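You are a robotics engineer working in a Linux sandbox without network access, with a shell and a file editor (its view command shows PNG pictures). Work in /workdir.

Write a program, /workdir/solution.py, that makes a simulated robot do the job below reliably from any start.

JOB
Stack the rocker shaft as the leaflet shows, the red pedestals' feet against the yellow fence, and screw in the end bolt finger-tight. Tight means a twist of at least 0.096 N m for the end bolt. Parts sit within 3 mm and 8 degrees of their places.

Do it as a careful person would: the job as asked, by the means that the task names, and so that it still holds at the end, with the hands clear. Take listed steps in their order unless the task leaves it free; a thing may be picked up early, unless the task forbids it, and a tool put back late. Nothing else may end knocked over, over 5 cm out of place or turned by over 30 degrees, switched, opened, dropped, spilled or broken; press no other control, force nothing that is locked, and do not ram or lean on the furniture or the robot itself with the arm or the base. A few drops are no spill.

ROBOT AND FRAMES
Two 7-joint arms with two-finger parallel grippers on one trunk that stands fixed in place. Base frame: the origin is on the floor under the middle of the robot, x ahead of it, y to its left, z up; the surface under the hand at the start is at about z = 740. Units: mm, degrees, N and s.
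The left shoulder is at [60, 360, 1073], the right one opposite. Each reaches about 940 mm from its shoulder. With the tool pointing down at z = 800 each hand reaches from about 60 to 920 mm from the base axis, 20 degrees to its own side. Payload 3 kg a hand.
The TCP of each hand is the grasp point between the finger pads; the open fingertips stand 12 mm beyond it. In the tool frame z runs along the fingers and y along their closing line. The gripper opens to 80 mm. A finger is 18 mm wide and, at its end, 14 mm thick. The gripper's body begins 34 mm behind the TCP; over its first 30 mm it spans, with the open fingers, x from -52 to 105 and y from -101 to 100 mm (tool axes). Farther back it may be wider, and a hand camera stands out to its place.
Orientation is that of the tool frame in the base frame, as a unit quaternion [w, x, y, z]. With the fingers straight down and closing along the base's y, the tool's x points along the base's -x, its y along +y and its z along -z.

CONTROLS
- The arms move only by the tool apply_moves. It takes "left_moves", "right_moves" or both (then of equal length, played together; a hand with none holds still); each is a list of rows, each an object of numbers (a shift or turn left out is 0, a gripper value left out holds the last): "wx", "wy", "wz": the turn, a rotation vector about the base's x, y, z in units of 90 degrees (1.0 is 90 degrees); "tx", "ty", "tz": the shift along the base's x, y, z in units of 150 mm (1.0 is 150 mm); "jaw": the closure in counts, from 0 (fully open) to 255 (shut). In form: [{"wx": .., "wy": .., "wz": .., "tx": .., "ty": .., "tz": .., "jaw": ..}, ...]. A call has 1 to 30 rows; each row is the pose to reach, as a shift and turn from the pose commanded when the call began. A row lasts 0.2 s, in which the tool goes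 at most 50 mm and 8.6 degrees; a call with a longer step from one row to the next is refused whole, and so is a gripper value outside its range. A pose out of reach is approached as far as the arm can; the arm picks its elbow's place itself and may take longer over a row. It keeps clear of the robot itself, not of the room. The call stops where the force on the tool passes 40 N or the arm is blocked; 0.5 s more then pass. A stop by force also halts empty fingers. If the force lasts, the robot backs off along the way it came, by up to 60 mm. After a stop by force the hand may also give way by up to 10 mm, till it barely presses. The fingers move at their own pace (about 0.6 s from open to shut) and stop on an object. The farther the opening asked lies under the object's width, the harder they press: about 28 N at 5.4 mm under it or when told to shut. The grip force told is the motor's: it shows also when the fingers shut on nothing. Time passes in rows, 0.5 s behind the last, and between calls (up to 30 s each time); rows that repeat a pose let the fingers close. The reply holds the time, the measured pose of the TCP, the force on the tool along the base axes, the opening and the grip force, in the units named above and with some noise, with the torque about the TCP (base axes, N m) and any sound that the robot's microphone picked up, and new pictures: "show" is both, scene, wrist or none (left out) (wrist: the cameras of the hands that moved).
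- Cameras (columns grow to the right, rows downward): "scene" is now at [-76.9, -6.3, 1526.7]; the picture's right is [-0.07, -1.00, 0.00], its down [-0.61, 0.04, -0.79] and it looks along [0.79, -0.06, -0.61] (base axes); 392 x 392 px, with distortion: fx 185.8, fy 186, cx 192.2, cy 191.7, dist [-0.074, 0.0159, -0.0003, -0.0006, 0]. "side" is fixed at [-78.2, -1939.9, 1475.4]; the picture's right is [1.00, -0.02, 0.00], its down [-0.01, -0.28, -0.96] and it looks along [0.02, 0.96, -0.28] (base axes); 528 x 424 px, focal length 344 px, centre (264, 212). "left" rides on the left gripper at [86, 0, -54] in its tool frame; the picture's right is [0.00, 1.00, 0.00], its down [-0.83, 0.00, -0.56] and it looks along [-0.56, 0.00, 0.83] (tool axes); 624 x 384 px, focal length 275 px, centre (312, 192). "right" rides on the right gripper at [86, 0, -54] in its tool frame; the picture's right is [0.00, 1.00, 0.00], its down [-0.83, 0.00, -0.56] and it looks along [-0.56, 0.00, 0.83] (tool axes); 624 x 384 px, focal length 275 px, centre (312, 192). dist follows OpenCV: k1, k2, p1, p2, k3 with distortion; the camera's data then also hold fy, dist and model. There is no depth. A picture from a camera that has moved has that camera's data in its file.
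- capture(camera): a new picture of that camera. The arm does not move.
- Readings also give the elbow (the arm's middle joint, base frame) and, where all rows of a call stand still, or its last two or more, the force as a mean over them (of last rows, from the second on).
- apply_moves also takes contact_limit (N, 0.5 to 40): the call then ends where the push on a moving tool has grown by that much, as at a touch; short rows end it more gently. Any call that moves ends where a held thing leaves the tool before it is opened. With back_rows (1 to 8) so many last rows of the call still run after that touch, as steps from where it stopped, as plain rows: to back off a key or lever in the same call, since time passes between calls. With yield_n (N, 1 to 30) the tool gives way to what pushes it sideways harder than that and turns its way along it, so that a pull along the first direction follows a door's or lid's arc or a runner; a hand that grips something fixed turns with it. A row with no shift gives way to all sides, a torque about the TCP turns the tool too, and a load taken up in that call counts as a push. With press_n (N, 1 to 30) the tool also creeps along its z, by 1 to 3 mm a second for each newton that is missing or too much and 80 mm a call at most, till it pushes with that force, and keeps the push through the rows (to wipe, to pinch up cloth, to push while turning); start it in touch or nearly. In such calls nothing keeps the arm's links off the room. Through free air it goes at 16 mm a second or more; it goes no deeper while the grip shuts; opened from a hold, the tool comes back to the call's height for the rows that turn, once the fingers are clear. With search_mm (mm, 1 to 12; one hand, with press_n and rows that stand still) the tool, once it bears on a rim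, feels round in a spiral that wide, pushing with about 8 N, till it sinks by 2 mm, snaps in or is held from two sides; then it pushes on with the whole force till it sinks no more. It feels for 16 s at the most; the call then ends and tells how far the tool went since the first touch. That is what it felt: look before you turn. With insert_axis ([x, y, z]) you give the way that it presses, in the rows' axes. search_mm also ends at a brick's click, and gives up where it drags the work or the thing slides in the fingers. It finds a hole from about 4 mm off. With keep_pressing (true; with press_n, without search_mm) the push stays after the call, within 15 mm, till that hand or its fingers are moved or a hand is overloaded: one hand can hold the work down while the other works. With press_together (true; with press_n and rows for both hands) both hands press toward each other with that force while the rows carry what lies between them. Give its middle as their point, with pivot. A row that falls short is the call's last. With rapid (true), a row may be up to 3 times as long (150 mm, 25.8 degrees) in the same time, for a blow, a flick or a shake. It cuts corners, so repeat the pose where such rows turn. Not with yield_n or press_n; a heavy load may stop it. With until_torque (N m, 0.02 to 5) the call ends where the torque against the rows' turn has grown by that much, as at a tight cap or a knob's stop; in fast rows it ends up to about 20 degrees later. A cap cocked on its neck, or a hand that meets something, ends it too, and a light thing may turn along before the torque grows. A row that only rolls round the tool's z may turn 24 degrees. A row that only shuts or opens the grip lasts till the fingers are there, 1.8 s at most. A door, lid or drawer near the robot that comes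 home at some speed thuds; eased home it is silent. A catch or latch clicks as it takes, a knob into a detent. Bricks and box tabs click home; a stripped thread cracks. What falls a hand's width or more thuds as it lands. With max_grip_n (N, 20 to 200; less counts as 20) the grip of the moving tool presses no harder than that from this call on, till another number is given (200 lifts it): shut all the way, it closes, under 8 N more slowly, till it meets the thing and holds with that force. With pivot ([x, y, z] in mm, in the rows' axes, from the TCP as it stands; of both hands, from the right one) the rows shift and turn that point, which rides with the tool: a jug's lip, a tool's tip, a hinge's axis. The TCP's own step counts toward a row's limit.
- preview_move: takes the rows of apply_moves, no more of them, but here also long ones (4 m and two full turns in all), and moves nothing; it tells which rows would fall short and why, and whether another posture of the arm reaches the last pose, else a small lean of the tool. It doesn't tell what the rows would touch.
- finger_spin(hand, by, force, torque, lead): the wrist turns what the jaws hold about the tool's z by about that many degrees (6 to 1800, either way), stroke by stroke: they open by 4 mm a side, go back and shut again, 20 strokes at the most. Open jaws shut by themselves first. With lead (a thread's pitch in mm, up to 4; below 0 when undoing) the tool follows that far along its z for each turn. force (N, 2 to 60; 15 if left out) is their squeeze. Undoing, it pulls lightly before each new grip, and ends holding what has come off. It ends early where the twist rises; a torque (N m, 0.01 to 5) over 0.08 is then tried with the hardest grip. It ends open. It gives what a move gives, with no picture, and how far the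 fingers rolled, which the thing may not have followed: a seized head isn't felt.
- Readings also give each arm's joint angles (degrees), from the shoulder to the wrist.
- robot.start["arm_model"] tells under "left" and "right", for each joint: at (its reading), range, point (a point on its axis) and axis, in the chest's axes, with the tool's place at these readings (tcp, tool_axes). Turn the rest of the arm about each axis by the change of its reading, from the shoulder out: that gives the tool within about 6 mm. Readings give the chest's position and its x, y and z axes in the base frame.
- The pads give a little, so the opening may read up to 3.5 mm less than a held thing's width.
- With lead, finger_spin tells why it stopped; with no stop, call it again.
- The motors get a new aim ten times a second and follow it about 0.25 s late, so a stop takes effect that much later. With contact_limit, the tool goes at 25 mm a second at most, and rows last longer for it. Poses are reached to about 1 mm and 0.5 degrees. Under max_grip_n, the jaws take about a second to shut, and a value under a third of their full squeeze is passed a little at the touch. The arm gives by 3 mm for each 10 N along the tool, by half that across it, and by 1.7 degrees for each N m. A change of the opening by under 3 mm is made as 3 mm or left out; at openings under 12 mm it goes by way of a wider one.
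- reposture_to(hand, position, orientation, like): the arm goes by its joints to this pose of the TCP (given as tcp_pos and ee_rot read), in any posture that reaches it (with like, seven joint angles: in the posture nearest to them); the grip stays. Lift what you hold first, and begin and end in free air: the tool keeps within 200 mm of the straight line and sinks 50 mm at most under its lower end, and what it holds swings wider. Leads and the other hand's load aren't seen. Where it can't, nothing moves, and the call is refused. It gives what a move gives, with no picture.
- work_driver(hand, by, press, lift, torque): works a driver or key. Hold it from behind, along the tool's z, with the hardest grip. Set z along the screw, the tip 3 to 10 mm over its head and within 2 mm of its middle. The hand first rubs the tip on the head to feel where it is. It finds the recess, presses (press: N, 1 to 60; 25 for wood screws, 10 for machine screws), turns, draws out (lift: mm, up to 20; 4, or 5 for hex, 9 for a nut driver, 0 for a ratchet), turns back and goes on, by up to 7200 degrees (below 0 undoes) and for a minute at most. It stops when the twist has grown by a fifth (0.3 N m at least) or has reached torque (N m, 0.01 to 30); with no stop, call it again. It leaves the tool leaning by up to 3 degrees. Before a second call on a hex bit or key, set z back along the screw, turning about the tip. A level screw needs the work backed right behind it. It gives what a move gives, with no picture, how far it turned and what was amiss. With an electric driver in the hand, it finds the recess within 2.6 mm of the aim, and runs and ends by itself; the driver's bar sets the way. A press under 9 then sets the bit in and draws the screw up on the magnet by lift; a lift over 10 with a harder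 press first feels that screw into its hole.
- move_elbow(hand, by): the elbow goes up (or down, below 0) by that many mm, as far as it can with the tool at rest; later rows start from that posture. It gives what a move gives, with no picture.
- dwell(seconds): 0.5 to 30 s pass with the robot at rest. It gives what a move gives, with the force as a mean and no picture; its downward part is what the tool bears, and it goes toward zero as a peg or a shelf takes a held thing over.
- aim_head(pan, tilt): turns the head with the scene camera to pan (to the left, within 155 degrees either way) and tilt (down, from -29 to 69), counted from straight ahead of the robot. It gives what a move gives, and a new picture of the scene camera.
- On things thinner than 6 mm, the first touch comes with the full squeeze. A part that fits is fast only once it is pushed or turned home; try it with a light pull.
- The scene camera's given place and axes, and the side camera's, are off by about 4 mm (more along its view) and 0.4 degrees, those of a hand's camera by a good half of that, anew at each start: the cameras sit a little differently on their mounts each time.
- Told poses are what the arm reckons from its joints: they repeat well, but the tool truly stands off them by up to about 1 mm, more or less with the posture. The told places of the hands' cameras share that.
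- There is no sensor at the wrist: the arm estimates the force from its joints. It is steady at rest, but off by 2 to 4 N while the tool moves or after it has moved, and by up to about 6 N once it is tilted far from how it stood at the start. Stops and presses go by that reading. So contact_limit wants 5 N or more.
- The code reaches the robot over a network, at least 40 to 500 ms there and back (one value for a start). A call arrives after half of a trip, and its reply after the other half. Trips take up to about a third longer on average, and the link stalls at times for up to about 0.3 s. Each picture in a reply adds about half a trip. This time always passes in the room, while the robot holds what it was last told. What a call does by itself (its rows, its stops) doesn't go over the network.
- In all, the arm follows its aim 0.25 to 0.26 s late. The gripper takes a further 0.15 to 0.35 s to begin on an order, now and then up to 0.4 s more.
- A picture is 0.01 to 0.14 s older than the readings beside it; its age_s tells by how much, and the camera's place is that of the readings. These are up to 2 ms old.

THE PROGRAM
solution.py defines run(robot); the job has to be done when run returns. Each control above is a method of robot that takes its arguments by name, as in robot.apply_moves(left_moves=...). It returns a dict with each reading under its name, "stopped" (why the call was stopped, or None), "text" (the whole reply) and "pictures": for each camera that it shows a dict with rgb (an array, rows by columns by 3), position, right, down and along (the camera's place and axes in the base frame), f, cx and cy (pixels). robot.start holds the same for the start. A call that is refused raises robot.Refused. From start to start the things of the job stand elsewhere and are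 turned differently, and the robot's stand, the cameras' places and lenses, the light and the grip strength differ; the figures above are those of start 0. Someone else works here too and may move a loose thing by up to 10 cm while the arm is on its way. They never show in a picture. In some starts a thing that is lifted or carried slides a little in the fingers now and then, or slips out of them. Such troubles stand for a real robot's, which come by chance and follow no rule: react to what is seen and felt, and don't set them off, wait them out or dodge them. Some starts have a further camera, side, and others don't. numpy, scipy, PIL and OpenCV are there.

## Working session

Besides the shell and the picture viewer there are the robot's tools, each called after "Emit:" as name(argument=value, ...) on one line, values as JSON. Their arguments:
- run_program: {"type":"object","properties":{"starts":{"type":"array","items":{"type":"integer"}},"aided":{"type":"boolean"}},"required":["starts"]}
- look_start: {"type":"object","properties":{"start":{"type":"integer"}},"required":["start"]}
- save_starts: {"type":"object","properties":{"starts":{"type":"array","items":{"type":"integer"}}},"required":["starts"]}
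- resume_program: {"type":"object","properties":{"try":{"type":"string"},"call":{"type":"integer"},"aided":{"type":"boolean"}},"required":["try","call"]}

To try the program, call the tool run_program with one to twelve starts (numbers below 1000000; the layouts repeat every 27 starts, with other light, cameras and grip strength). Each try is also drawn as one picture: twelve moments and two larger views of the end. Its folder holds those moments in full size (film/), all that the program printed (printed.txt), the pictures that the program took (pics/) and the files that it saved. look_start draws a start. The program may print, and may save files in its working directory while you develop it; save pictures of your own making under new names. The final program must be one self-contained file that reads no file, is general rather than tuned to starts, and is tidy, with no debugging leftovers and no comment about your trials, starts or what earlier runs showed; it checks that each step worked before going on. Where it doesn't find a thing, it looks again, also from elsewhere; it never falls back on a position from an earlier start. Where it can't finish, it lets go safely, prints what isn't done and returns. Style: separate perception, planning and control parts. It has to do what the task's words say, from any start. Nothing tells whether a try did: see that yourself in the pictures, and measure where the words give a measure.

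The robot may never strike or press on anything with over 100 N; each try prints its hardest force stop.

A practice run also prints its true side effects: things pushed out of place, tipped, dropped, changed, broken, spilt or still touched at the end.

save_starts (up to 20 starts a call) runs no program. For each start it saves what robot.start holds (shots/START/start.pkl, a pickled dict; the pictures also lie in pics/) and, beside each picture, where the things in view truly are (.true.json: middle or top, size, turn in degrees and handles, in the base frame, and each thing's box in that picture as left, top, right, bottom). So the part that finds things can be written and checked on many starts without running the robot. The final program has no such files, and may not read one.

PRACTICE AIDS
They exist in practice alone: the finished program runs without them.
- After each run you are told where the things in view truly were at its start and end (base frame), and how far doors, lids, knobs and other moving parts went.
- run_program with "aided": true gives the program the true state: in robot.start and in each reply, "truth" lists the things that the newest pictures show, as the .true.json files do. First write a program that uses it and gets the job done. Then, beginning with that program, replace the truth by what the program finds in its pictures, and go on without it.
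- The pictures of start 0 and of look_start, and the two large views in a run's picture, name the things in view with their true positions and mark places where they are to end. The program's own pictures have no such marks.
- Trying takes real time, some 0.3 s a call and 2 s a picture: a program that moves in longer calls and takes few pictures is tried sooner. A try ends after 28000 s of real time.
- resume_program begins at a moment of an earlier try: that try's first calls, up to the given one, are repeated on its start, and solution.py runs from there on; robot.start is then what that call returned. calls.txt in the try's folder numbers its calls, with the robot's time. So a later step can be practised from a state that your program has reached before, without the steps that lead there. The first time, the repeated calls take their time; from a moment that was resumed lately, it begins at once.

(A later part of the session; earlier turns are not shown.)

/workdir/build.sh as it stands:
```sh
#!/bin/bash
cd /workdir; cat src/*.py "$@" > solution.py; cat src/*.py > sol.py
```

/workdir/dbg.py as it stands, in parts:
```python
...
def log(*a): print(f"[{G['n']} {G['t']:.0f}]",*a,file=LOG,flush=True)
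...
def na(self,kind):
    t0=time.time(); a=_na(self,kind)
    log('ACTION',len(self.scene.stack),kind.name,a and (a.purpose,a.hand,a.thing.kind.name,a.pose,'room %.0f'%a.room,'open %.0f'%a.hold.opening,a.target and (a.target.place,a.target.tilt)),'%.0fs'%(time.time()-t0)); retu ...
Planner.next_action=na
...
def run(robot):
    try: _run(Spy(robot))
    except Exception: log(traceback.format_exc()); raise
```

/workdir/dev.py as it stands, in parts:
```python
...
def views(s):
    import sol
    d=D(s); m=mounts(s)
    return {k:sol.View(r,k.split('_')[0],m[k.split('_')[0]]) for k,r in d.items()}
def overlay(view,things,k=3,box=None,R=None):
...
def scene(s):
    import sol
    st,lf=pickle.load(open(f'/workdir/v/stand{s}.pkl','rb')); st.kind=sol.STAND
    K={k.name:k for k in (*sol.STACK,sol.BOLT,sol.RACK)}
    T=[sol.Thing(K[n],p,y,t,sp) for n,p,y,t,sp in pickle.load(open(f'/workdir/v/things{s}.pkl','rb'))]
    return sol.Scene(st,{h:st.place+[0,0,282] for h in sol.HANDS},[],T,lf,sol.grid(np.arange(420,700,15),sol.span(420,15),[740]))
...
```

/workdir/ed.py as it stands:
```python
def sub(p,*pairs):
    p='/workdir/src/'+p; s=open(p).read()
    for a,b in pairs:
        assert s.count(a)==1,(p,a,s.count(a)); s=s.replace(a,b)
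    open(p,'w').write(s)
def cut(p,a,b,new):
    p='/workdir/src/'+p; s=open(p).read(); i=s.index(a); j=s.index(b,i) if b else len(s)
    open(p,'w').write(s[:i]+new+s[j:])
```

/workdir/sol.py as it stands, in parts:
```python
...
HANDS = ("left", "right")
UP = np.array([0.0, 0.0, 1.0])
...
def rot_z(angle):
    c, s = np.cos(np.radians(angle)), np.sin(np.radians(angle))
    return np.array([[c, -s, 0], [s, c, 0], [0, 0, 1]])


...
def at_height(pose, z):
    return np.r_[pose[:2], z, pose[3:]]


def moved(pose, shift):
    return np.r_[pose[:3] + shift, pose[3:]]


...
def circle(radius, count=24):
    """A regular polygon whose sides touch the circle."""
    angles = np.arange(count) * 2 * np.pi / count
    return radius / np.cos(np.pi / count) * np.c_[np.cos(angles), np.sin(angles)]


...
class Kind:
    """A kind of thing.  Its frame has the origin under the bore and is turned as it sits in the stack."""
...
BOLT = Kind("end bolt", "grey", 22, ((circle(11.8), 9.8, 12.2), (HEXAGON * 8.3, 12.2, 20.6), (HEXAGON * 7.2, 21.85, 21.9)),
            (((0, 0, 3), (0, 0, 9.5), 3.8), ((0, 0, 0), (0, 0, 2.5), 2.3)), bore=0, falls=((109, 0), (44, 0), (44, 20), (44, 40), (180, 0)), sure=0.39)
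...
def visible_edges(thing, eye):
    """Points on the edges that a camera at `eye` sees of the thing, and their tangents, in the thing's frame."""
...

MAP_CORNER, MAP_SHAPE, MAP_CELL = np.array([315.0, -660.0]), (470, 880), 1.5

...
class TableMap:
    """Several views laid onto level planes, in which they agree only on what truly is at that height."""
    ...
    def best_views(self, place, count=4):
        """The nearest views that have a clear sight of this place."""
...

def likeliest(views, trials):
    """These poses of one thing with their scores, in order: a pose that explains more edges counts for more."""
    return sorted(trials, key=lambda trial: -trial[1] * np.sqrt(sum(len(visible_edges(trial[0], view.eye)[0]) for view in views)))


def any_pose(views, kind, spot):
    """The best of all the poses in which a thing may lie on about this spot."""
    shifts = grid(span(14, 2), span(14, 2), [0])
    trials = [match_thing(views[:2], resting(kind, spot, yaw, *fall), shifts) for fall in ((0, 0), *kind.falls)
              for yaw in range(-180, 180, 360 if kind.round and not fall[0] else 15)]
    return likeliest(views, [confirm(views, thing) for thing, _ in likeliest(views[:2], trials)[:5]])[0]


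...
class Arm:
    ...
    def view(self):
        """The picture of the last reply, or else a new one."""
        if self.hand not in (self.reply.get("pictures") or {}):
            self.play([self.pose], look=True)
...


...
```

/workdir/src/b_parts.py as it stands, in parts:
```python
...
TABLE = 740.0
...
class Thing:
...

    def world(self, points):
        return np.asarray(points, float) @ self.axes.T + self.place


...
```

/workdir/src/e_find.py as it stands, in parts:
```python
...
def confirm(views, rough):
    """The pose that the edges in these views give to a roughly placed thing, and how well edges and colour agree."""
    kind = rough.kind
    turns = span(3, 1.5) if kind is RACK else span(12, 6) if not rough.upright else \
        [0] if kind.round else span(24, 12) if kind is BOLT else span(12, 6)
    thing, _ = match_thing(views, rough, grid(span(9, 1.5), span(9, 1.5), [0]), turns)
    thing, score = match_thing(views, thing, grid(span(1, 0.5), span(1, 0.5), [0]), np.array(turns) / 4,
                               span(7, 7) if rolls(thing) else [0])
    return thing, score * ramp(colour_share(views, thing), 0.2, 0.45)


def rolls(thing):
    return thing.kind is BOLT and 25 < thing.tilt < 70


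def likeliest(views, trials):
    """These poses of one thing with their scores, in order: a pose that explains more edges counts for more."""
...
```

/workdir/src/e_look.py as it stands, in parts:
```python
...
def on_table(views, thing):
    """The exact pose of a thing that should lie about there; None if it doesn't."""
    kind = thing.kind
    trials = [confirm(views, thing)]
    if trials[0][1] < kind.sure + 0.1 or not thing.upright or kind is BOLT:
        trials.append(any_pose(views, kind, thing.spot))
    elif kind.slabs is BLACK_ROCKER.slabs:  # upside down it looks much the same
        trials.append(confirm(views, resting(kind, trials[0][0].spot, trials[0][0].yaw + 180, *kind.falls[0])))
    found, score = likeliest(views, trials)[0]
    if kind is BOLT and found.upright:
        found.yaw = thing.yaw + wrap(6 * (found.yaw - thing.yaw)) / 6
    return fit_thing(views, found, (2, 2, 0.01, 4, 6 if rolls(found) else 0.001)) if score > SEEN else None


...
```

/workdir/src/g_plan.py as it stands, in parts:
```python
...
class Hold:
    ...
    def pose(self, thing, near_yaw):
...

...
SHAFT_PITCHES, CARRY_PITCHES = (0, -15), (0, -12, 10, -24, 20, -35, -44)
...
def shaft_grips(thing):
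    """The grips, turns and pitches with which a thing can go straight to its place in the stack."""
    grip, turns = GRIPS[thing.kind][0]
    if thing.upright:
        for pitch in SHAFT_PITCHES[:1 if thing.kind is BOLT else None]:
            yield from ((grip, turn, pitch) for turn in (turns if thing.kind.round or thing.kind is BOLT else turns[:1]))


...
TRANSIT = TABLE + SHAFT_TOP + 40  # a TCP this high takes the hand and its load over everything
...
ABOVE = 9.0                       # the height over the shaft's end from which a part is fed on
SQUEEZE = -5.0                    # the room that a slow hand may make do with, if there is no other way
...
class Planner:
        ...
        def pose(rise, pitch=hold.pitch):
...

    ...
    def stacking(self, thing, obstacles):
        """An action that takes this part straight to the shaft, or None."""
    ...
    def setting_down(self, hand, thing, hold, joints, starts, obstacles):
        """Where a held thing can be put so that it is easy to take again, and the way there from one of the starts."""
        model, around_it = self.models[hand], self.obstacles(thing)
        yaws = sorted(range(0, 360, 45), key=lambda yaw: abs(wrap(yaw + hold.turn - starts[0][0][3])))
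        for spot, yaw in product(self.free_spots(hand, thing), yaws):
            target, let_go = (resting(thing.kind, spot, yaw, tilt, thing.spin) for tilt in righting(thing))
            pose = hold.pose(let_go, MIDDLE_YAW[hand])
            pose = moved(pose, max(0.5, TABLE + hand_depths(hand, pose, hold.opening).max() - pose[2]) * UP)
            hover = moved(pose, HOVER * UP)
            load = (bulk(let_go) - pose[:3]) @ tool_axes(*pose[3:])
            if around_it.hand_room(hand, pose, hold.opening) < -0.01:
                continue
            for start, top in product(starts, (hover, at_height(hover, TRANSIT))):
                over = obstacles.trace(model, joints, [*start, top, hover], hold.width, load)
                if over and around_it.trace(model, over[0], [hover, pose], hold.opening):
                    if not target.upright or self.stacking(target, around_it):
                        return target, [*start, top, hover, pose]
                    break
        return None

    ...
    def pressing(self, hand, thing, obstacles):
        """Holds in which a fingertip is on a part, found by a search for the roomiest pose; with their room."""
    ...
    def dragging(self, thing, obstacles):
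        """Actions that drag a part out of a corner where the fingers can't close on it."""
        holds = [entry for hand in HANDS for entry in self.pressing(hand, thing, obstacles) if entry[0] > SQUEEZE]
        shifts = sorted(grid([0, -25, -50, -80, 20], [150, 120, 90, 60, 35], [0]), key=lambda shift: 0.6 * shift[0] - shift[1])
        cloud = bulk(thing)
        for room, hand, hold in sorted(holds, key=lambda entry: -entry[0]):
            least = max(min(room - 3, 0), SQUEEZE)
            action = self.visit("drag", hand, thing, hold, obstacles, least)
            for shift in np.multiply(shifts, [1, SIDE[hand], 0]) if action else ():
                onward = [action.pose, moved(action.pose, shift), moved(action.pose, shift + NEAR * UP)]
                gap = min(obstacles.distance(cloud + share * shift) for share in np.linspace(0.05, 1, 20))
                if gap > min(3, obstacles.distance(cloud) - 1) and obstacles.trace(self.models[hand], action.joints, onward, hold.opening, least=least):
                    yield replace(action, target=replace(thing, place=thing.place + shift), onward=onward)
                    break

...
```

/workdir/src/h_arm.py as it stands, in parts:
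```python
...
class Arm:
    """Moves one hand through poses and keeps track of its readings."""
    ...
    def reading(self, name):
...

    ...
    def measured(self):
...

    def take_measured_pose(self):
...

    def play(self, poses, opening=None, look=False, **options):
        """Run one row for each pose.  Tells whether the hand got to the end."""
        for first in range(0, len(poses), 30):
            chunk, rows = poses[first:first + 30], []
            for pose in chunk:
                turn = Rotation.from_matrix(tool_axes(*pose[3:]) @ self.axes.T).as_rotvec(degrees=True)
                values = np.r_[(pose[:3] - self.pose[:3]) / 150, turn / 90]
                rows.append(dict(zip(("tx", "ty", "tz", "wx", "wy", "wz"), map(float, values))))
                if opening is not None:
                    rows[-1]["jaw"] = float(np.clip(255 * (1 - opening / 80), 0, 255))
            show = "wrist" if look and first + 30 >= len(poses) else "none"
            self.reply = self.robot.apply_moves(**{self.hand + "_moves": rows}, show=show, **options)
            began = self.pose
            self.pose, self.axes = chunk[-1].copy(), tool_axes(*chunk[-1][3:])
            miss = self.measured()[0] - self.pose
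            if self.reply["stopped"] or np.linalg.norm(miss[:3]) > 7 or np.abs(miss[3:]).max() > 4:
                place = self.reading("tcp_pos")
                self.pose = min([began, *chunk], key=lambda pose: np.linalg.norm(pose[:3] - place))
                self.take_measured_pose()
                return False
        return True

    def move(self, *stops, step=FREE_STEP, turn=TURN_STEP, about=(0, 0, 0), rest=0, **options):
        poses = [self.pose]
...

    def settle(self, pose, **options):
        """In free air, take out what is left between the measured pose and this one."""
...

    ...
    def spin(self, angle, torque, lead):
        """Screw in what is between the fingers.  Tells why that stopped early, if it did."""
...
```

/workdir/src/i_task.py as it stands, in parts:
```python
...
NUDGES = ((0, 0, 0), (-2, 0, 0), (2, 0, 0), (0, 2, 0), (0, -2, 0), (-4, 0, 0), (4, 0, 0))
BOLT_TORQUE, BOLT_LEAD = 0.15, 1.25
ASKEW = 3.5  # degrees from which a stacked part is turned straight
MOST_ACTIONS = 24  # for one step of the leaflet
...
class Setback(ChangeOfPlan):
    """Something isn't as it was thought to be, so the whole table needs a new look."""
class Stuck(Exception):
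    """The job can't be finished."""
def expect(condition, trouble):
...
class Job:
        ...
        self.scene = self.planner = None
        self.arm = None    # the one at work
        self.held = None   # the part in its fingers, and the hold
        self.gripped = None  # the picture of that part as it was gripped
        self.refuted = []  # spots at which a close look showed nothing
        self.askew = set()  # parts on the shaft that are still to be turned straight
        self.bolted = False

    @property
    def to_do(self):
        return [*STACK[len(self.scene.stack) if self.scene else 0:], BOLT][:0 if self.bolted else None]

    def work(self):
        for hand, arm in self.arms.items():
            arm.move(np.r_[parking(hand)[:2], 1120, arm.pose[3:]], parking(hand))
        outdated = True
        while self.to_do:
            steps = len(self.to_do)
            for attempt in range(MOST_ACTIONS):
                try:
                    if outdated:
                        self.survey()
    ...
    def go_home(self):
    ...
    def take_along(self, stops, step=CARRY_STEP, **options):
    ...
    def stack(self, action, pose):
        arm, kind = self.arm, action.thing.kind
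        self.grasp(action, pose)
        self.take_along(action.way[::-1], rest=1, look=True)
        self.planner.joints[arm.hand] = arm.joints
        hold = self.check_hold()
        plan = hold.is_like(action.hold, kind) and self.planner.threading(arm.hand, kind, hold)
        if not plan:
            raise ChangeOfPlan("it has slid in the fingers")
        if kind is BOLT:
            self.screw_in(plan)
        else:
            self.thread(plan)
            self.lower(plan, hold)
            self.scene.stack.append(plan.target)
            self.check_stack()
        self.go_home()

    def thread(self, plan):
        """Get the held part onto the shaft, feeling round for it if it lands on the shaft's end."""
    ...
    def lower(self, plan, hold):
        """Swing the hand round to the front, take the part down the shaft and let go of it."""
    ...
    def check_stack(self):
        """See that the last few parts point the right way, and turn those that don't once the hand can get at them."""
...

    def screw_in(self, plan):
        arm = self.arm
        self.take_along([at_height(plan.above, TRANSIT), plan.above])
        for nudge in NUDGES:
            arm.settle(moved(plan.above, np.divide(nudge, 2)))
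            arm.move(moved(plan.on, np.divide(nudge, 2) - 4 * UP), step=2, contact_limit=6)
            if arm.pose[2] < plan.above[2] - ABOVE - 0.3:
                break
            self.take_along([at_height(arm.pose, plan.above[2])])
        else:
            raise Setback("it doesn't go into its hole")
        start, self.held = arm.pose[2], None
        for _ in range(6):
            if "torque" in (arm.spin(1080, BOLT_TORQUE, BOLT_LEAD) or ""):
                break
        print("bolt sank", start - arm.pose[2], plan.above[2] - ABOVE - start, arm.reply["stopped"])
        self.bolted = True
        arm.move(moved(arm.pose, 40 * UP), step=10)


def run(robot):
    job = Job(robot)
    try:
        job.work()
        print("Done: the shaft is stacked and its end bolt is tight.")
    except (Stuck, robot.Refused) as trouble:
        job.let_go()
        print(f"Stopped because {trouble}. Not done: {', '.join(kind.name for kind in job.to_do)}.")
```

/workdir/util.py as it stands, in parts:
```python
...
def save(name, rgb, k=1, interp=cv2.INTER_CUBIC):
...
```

View /workdir/v/a.png

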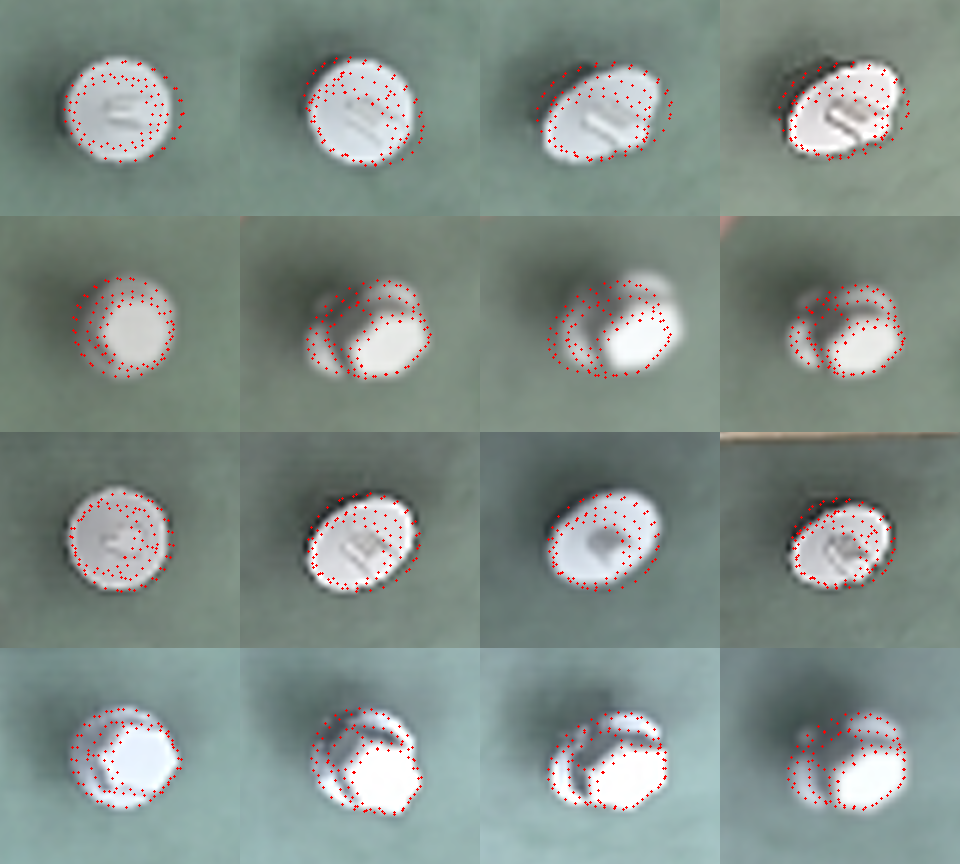

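```bash
cd /workdir; export OMP_NUM_THREADS=1; python3 - <<'E'
from ed import *
cut('e_find.py','def likeliest(','def any_pose','''def likeliest(views, trials):
    """These poses of one thing with their scores, in order: one that explains more edges counts for more."""
    def weight(thing, score):
        return (score - CHANCE) * np.sqrt(sum(len(visible_edges(thing, view.eye)[0]) for view in views))
    return sorted(trials, key=lambda trial: -weight(*trial))


''')
sub('e_find.py',("MAP_CORNER, MAP_SHAPE,","CHANCE = 0.2  # a wrong pose finds about this score somewhere\nMAP_CORNER, MAP_SHAPE,"))
E
./build.sh dbg.py; cat > t33.py <<'E'
from dev import *
from sol import *
from multiprocessing import Pool
def one(s):
    sc=scene(s); m=TableMap(list(views(s).values()),sc.stand,0); t=[t for t in sc.things if t.kind is BOLT][0]; V=m.best_views(t.place)
    a,sa=any_pose(V,BOLT,t.spot)
    im=np.hstack([overlay(v,[replace(a,kind=Kind('x','grey',22,((circle(.01),10,12),),bore=0))],4,R=(17,17)) for v in (V*4)[:2]])
    cv2.putText(im,f'{s}: {t.tilt:.0f} / {a.tilt:.0f} {sa:.2f}',(3,14),0,.5,(255,255,0),1); return im
with Pool(2) as p: ims=p.map(one,range(27))
ims+=[ims[0]*0]*3
save('a',np.vstack([np.hstack(ims[k:k+5]) for k in range(0,30,5)]))
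E
python3 t33.py
```

```text
(no output)
```

View /workdir/v/a.png

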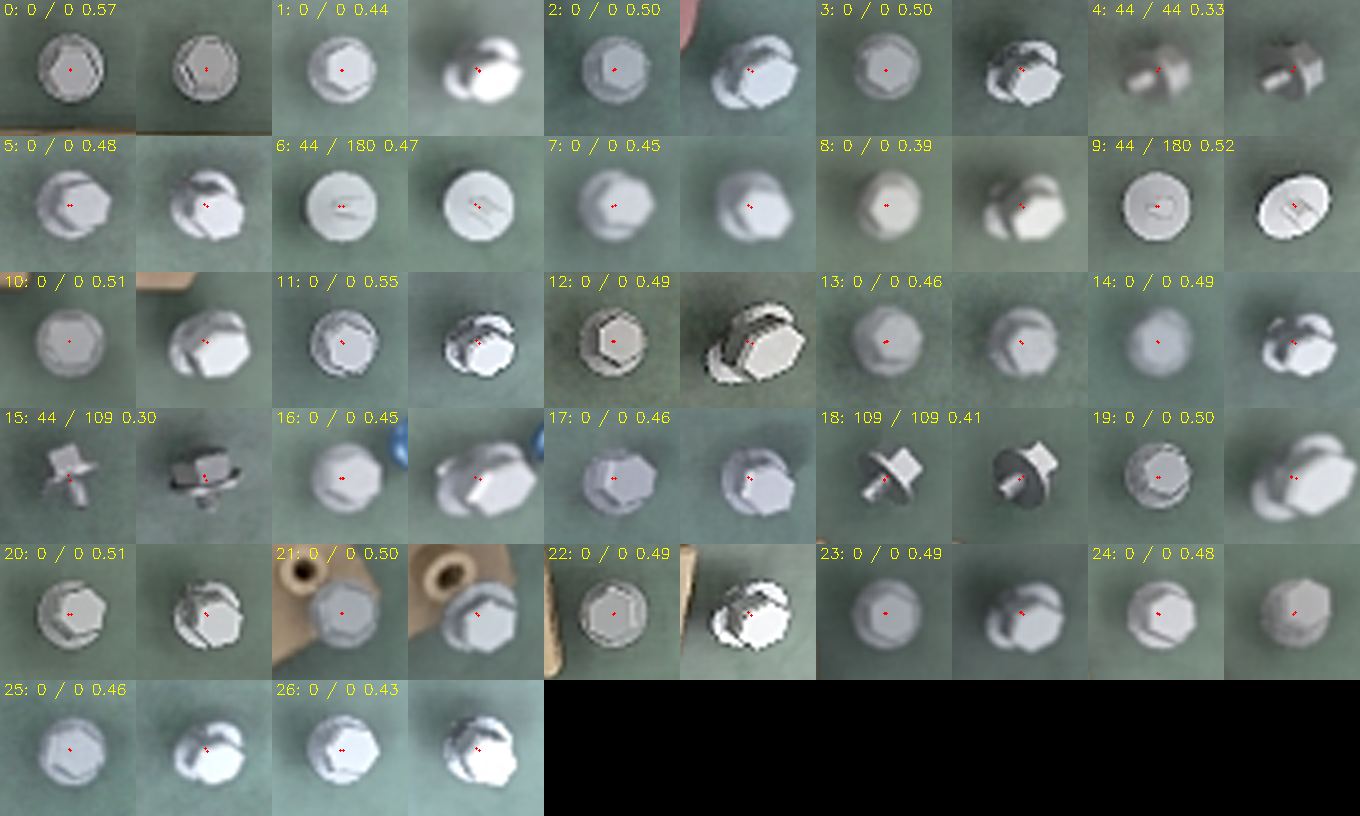

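```bash
cd /workdir; export OMP_NUM_THREADS=1
python3 - <<'E'
from ed import *
sub('b_parts.py',("""    def world(self, points):""","""    @property
    def leaning(self):
        \"\"\"Whether it is the bolt, resting on its tip and its flange.\"\"\"
        return self.kind is BOLT and 25 < self.tilt < 70

    def world(self, points):"""))
sub('e_find.py',("if rolls(thing) else","if thing.leaning else"),("""def rolls(thing):
    return thing.kind is BOLT and 25 < thing.tilt < 70


""",""))
sub('e_look.py',("rolls(found)","found.leaning"))
sub('g_plan.py',("""    if thing.upright:
        for pitch in SHAFT_PITCHES""","""    if thing.leaning:
        yield grip, 0, -thing.tilt
    elif thing.upright:
        for pitch in SHAFT_PITCHES"""),
("if not target.upright or self.stacking(target, around_it):","if not any(shaft_grips(target)) or self.stacking(target, around_it):"),
("""        holds = [entry for hand in HANDS for entry in self.pressing(hand, thing, obstacles) if entry[0] > SQUEEZE]
""","""        hands = HANDS if thing.floor == TABLE else ()
        holds = [entry for hand in hands for entry in self.pressing(hand, thing, obstacles) if entry[0] > SQUEEZE]
"""))
sub('h_arm.py',("""        for first in range(0, len(poses), 30):""","""        for first in range(0, len(poses), 30):"""))
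cut('i_task.py','    def screw_in(self','def run(robot)','''    def find_hole(self, above):
        """Tap the shaft's end with the bolt's tip, first on its rim, till the tip sinks in."""
        arm, heights = self.arm, []
        for nudge in TAPS:
            self.take_along([at_height(arm.pose, above[2])])
            arm.settle(moved(above, nudge))
            arm.move(moved(arm.pose, -(ABOVE + 7) * UP), step=1.5, contact_limit=6)
            heights.append(arm.measured()[0][2])
            if heights[-1] < max(heights) - 1.3:
                return
        raise Setback("it doesn't go into its hole")

    def catch_thread(self):
        """Give the bolt its first turn without letting go, and try it with a light pull."""
        arm = self.arm
        arm.move(arm.pose, rest=2, press_n=5)
        arm.move(arm.pose - [0, 0, 0, FIRST_TURN, 0, 0], turn=12, press_n=5)
        arm.take_measured_pose()
        seated = arm.pose
        arm.move(moved(seated, 7 * UP), step=1, contact_limit=6)
        expect(arm.measured()[0][2] < seated[2] + 1.5, "its thread doesn't catch")
        arm.move(moved(seated, -UP), step=1, contact_limit=6)
        return seated[2]

    def screw_in(self, plan):
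        """It is tight when it has run all the way down and twice in a row has stood the twist."""
        arm, stalls = self.arm, 0
        self.take_along([at_height(plan.above, TRANSIT), plan.above])
        self.find_hole(plan.above)
        caught = self.catch_thread()
        self.held = None
        for _ in range(9):
            stalls = stalls + 1 if "torque" in (arm.spin(1080, BOLT_TORQUE, BOLT_LEAD) or "") else 0
            if stalls == 2:
                break
        self.bolted = stalls == 2 and caught - arm.pose[2] > BOLT_RUN
        arm.move(moved(arm.pose, 40 * UP), step=10)
        if not self.bolted:
            raise Stuck("the bolt doesn't tighten on its seat")


''')
sub('i_task.py',("BOLT_TORQUE, BOLT_LEAD = 0.15, 1.25\n","""TAPS = ((-4.5, 0, 0), (0, 0, 0), *(rot_z(angle) @ [reach, 0, 0] for reach in (1.8, 3.4) for angle in (0, 180, 60, 240, 120, 300)))
BOLT_TORQUE, BOLT_LEAD, FIRST_TURN = 0.18, 1.25, 120.0
BOLT_RUN = 4.5  # the least that it sinks from its first turn to its seat
"""),("""            self.screw_in(plan)
        else:
            self.thread(plan)
            self.lower(plan, hold)
            self.scene.stack.append(plan.target)
            self.check_stack()
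""","""            self.screw_in(plan)
            self.go_home()
        else:
            self.thread(plan)
            self.lower(plan, hold)
            self.scene.stack.append(plan.target)
        self.check_stack()
"""))
s=open('x_bolt.py').read(); s=s[:s.index('def screw_in')]+'''
_sp=Arm.spin
def sp(self,*a):
    r=_sp(self,*a); log('spin',r,self.pose,self.reading('ft_torque'),self.reply['text'].split('\\n')[-1][:200]); return r
Arm.spin=sp
'''
open('x_bolt.py','w').write(s)
s=open('dbg.py').read()
s=s.replace("    except Exception: log(traceback.format_exc()); raise","    except Exception: log(traceback.format_exc()); raise\n    import resource; u=resource.getrusage(resource.RUSAGE_SELF); log('cpu',u.ru_utime,'rss',u.ru_maxrss//1024)").replace("t0=time.time(); a=_na","t0=time.process_time(); a=_na").replace("(time.time()-t0)); return a","(time.process_time()-t0)); return a")
open('dbg.py','w').write(s)
E
./build.sh dbg.py x_bolt.py; python3 t26.py | tail -9
```

```text
black rocker (180, 180) (90, 103) ('carry', 'left', array([ 520.,  306.,  756., -150.,   26.,    0.]), array([ 486.,  163.,  761., -135.,  -51.,    0.]), array([1.6, 0. , 9.2]), np.float64(66.7)) 0
black rocker (90, 180) (0, 23) ('carry', 'left', array([ 520.,  306.,  762., -150.,   24.,    0.]), array([ 488.,  166.,  756., -135.,  -43.,    0.]), array([0., 0., 6.]), np.float64(66.7)) 1
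black rocker (90, 0) (0, 23) ('carry', 'left', array([ 525.,  297.,  759., -150.,   24.,    0.]), array([ 496.,  159.,  756., -135.,  -43.,    0.]), array([0., 0., 6.]), np.float64(66.7)) 1
blue spring (90, 0) (0, 23) ('carry', 'left', array([ 522.,  301.,  756., -150.,   24.,    0.]), array([ 492.,  162.,  757., -135.,  -43.,    0.]), array([0. , 0. , 6.1]), np.float64(19.8)) 1
red pedestal (90, 0) (0, 23) ('carry', 'left', array([ 522.,  301.,  766., -150.,   24.,    0.]), array([ 499.,  169.,  761., -135.,  -43.,    0.]), array([0., 0., 6.]), np.float64(37.0)) 1
red pedestal (90, 103.8) (0, 23) ('carry', 'left', array([ 517.,  310.,  761., -150.,   24.,    0.]), array([ 483.,  168.,  759., -135.,  -43.,    0.]), array([0., 0., 6.]), np.float64(45.7)) 1
end bolt (109, 0) (44, 44) ('carry', 'left', array([ 522.,  301.,  757., -150.,   22.,    0.]), array([ 492.,  162.,  756., -135.,  -43.,    0.]), array([0., 0., 6.]), np.float64(22.8)) 0
end bolt (51, 0) (0, 0) ('carry', 'left', array([ 521.,  301.,  756., -150.,   10.,    0.]), array([ 492.,  162.,  756., -135.,  -41.,    0.]), array([0., 0., 6.]), np.float64(22.8)) 0
end bolt (180, 0) (109, 109) ('carry', 'left', array([ 522.,  301.,  756., -150.,   26.,    0.]), array([ 492.,  162.,  756., -135.,  -45.,    0.]), array([0., 0., 6.]), np.float64(22.8)) 0
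```

Emit:
run_program(starts=[4,6,9,15], aided=true)

```text
start 4: the program ran to its end; ended at 558 s after 140 calls; force stops 0; side effects: none; picture: runs/029_start4/film.png
truly, at the start (base frame, mm): exhaust rocker middle [464.0, 289.0, 747.0], turned 114.0 degrees; rocker pedestal middle [624.0, -25.0, 749.0], turned -87.0 degrees; intake rocker middle [488.0, 191.0, 747.0], turned 147.0 degrees; spacer spring middle [730.0, -161.0, 750.0], turned 54.0 degrees; intake rocker middle [564.0, 264.0, 747.0], turned -99.0 degrees; rocker pedestal middle [642.0, -113.0, 749.0], turned -56.0 degrees; exhaust rocker middle [615.0, 230.0, 747.0], turned -89.0 degrees; oil feed banjo middle [564.0, -232.0, 745.0], turned -152.0 degrees; exhaust rocker middle [758.0, 111.0, 747.0], turned -80.0 degrees; rocker pedestal middle [772.0, -31.0, 749.0], turned 171.0 degrees; intake rocker middle [685.0, 273.0, 747.0], turned 139.0 degrees; spacer spring middle [589.0, 107.0, 750.0], turned -170.0 degrees; intake rocker middle [839.0, 137.0, 747.0], turned -78.0 degrees; rocker pedestal middle [659.0, -225.0, 749.0], turned 97.0 degrees; exhaust rocker middle [792.0, 226.0, 747.0], turned -84.0 degrees; end bolt middle [457.0, -131.0, 752.0], turned 20.0 degrees
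truly, at the end (base frame, mm): exhaust rocker middle [464.0, 289.0, 747.0], turned 114.0 degrees; rocker pedestal middle [624.0, -25.0, 749.0], turned -87.0 degrees; intake rocker middle [488.0, 191.0, 747.0], turned 147.0 degrees; spacer spring middle [730.0, -161.0, 750.0], turned 54.0 degrees; intake rocker middle [564.0, 264.0, 747.0], turned -99.0 degrees; rocker pedestal middle [642.0, -113.0, 749.0], turned -56.0 degrees; exhaust rocker middle [615.0, 230.0, 747.0], turned -89.0 degrees; copper ring middle [415.0, 66.0, 766.0], turned -73.0 degrees; oil feed banjo middle [564.0, -232.0, 745.0], turned -152.0 degrees; copper ring middle [426.0, 17.0, 766.0], turned -82.0 degrees; exhaust rocker middle [758.0, 111.0, 747.0], turned -80.0 degrees; rocker pedestal middle [772.0, -31.0, 749.0], turned 171.0 degrees; intake rocker middle [685.0, 273.0, 747.0], turned 139.0 degrees; spacer spring middle [589.0, 107.0, 750.0], turned -170.0 degrees; intake rocker middle [839.0, 137.0, 747.0], turned -78.0 degrees; rocker pedestal middle [659.0, -225.0, 749.0], turned 97.0 degrees
Done: the shaft is stacked and its end bolt is tight.

start 6: the program ran to its end; ended at 427 s after 145 calls; force stops 0; side effects: none; picture: runs/029_start6/film.png
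truly, at the start (base frame, mm): exhaust rocker middle [597.0, 220.0, 747.0], turned -159.0 degrees; rocker pedestal middle [665.0, -237.0, 749.0], turned 55.0 degrees; intake rocker middle [572.0, 42.0, 747.0], turned 156.0 degrees; spacer spring middle [826.0, -287.0, 750.0], turned 82.0 degrees; intake rocker middle [646.0, 124.0, 747.0], turned -100.0 degrees; rocker pedestal middle [679.0, -333.0, 749.0], turned -104.0 degrees; exhaust rocker middle [566.0, -121.0, 747.0], turned 66.0 degrees; copper ring middle [544.0, -236.0, 766.0], turned -87.0 degrees; oil feed banjo middle [860.0, -190.0, 745.0], turned -176.0 degrees; copper ring middle [543.0, -286.0, 766.0], turned -96.0 degrees; exhaust rocker middle [668.0, 1.0, 747.0], turned -82.0 degrees; rocker pedestal middle [800.0, -123.0, 749.0], turned 15.0 degrees; intake rocker middle [742.0, 168.0, 747.0], turned -112.0 degrees; spacer spring middle [705.0, -408.0, 750.0], turned -10.0 degrees; intake rocker middle [737.0, 51.0, 747.0], turned -58.0 degrees; rocker pedestal middle [773.0, -240.0, 749.0], turned 160.0 degrees
truly, at the end (base frame, mm): exhaust rocker middle [597.0, 220.0, 747.0], turned -159.0 degrees; rocker pedestal middle [665.0, -237.0, 749.0], turned 55.0 degrees; intake rocker middle [572.0, 42.0, 747.0], turned 156.0 degrees; spacer spring middle [826.0, -287.0, 750.0], turned 82.0 degrees; intake rocker middle [646.0, 124.0, 747.0], turned -100.0 degrees; rocker pedestal middle [679.0, -333.0, 749.0], turned -104.0 degrees; exhaust rocker middle [566.0, -121.0, 747.0], turned 66.0 degrees; copper ring middle [544.0, -236.0, 766.0], turned -87.0 degrees; oil feed banjo middle [860.0, -190.0, 745.0], turned -176.0 degrees; copper ring middle [543.0, -286.0, 766.0], turned -96.0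 degrees; exhaust rocker middle [668.0, 1.0, 747.0], turned -82.0 degrees; rocker pedestal middle [800.0, -123.0, 749.0], turned 15.0 degrees; intake rocker middle [742.0, 168.0, 747.0], turned -112.0 degrees; spacer spring middle [705.0, -408.0, 750.0], turned -10.0 degrees; intake rocker middle [737.0, 51.0, 747.0], turned -58.0 degrees; rocker pedestal middle [773.0, -240.0, 749.0], turned 160.0 degrees
Done: the shaft is stacked and its end bolt is tight.

start 9: the program ran to its end; ended at 539 s after 151 calls; force stops 0; side effects: none; picture: runs/029_start9/film.png
truly, at the start (base frame, mm): exhaust rocker middle [460.0, -2.0, 747.0], turned -147.0 degrees; rocker pedestal middle [730.0, -236.0, 749.0], turned -150.0 degrees; intake rocker middle [558.0, -59.0, 747.0], turned -90.0 degrees; spacer spring middle [516.0, -279.0, 750.0], turned 4.0 degrees; intake rocker middle [557.0, 126.0, 747.0], turned -126.0 degrees; rocker pedestal middle [691.0, -310.0, 749.0], turned -158.0 degrees; exhaust rocker middle [624.0, 6.0, 747.0], turned 47.0 degrees; copper ring middle [605.0, -180.0, 766.0], turned -84.0 degrees; oil feed banjo middle [436.0, -201.0, 745.0], turned -72.0 degrees; copper ring middle [607.0, -230.0, 766.0], turned -93.0 degrees; exhaust rocker middle [753.0, 33.0, 747.0], turned 138.0 degrees; rocker pedestal middle [826.0, -232.0, 749.0], turned 142.0 degrees; intake rocker middle [621.0, 131.0, 747.0], turned -92.0 degrees; spacer spring middle [573.0, -444.0, 750.0], turned 115.0 degrees; intake rocker middle [800.0, -123.0, 747.0], turned 94.0 degrees; rocker pedestal middle [718.0, -384.0, 749.0], turned -41.0 degrees
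truly, at the end (base frame, mm): exhaust rocker middle [460.0, -2.0, 747.0], turned -147.0 degrees; rocker pedestal middle [730.0, -236.0, 749.0], turned -150.0 degrees; intake rocker middle [558.0, -59.0, 747.0], turned -90.0 degrees; spacer spring middle [516.0, -279.0, 750.0], turned 4.0 degrees; intake rocker middle [557.0, 126.0, 747.0], turned -126.0 degrees; rocker pedestal middle [691.0, -310.0, 749.0], turned -158.0 degrees; exhaust rocker middle [624.0, 6.0, 747.0], turned 47.0 degrees; copper ring middle [605.0, -180.0, 766.0], turned -84.0 degrees; oil feed banjo middle [436.0, -201.0, 745.0], turned -72.0 degrees; copper ring middle [607.0, -230.0, 766.0], turned -93.0 degrees; exhaust rocker middle [753.0, 33.0, 747.0], turned 138.0 degrees; rocker pedestal middle [826.0, -232.0, 749.0], turned 142.0 degrees; intake rocker middle [621.0, 131.0, 747.0], turned -92.0 degrees; spacer spring middle [573.0, -444.0, 750.0], turned 115.0 degrees; intake rocker middle [800.0, -123.0, 747.0], turned 94.0 degrees; rocker pedestal middle [718.0, -384.0, 749.0], turned -41.0 degrees
Done: the shaft is stacked and its end bolt is tight.

start 15: the program ran to its end; ended at 668 s after 159 calls; force stops 0; side effects: none; picture: runs/029_start15/film.png
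truly, at the start (base frame, mm): exhaust rocker middle [491.0, 141.0, 747.0], turned -54.0 degrees; rocker pedestal middle [709.0, -100.0, 749.0], turned -159.0 degrees; intake rocker middle [540.0, 37.0, 747.0], turned -11.0 degrees; spacer spring middle [562.0, -43.0, 750.0], turned -122.0 degrees; intake rocker middle [593.0, 189.0, 747.0], turned -49.0 degrees; rocker pedestal middle [724.0, -287.0, 749.0], turned 25.0 degrees; exhaust rocker middle [618.0, 94.0, 747.0], turned -73.0 degrees; copper ring middle [591.0, -122.0, 766.0], turned -84.0 degrees; oil feed banjo middle [499.0, -218.0, 745.0], turned 115.0 degrees; copper ring middle [593.0, -172.0, 766.0], turned -93.0 degrees; exhaust rocker middle [733.0, 90.0, 747.0], turned -69.0 degrees; rocker pedestal middle [837.0, -136.0, 749.0], turned -16.0 degrees; intake rocker middle [760.0, 183.0, 747.0], turned 80.0 degrees; spacer spring middle [846.0, -27.0, 750.0], turned -93.0 degrees; intake rocker middle [829.0, 87.0, 747.0], turned 52.0 degrees; rocker pedestal middle [836.0, -222.0, 749.0], turned -97.0 degrees
truly, at the end (base frame, mm): exhaust rocker middle [491.0, 141.0, 747.0], turned -54.0 degrees; rocker pedestal middle [709.0, -100.0, 749.0], turned -159.0 degrees; intake rocker middle [540.0, 37.0, 747.0], turned -11.0 degrees; spacer spring middle [562.0, -43.0, 750.0], turned -122.0 degrees; intake rocker middle [593.0, 189.0, 747.0], turned -49.0 degrees; rocker pedestal middle [724.0, -287.0, 749.0], turned 25.0 degrees; exhaust rocker middle [618.0, 94.0, 747.0], turned -73.0 degrees; copper ring middle [591.0, -122.0, 766.0], turned -84.0 degrees; oil feed banjo middle [499.0, -218.0, 745.0], turned 115.0 degrees; copper ring middle [593.0, -172.0, 766.0], turned -93.0 degrees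; exhaust rocker middle [733.0, 90.0, 747.0], turned -69.0 degrees; rocker pedestal middle [837.0, -136.0, 749.0], turned -16.0 degrees; intake rocker middle [760.0, 183.0, 747.0], turned 80.0 degrees; spacer spring middle [846.0, -27.0, 750.0], turned -93.0 degrees; intake rocker middle [829.0, 87.0, 747.0], turned 52.0 degrees; rocker pedestal middle [836.0, -222.0, 749.0], turned -97.0 degrees
Done: the shaft is stacked and its end bolt is tight.
```

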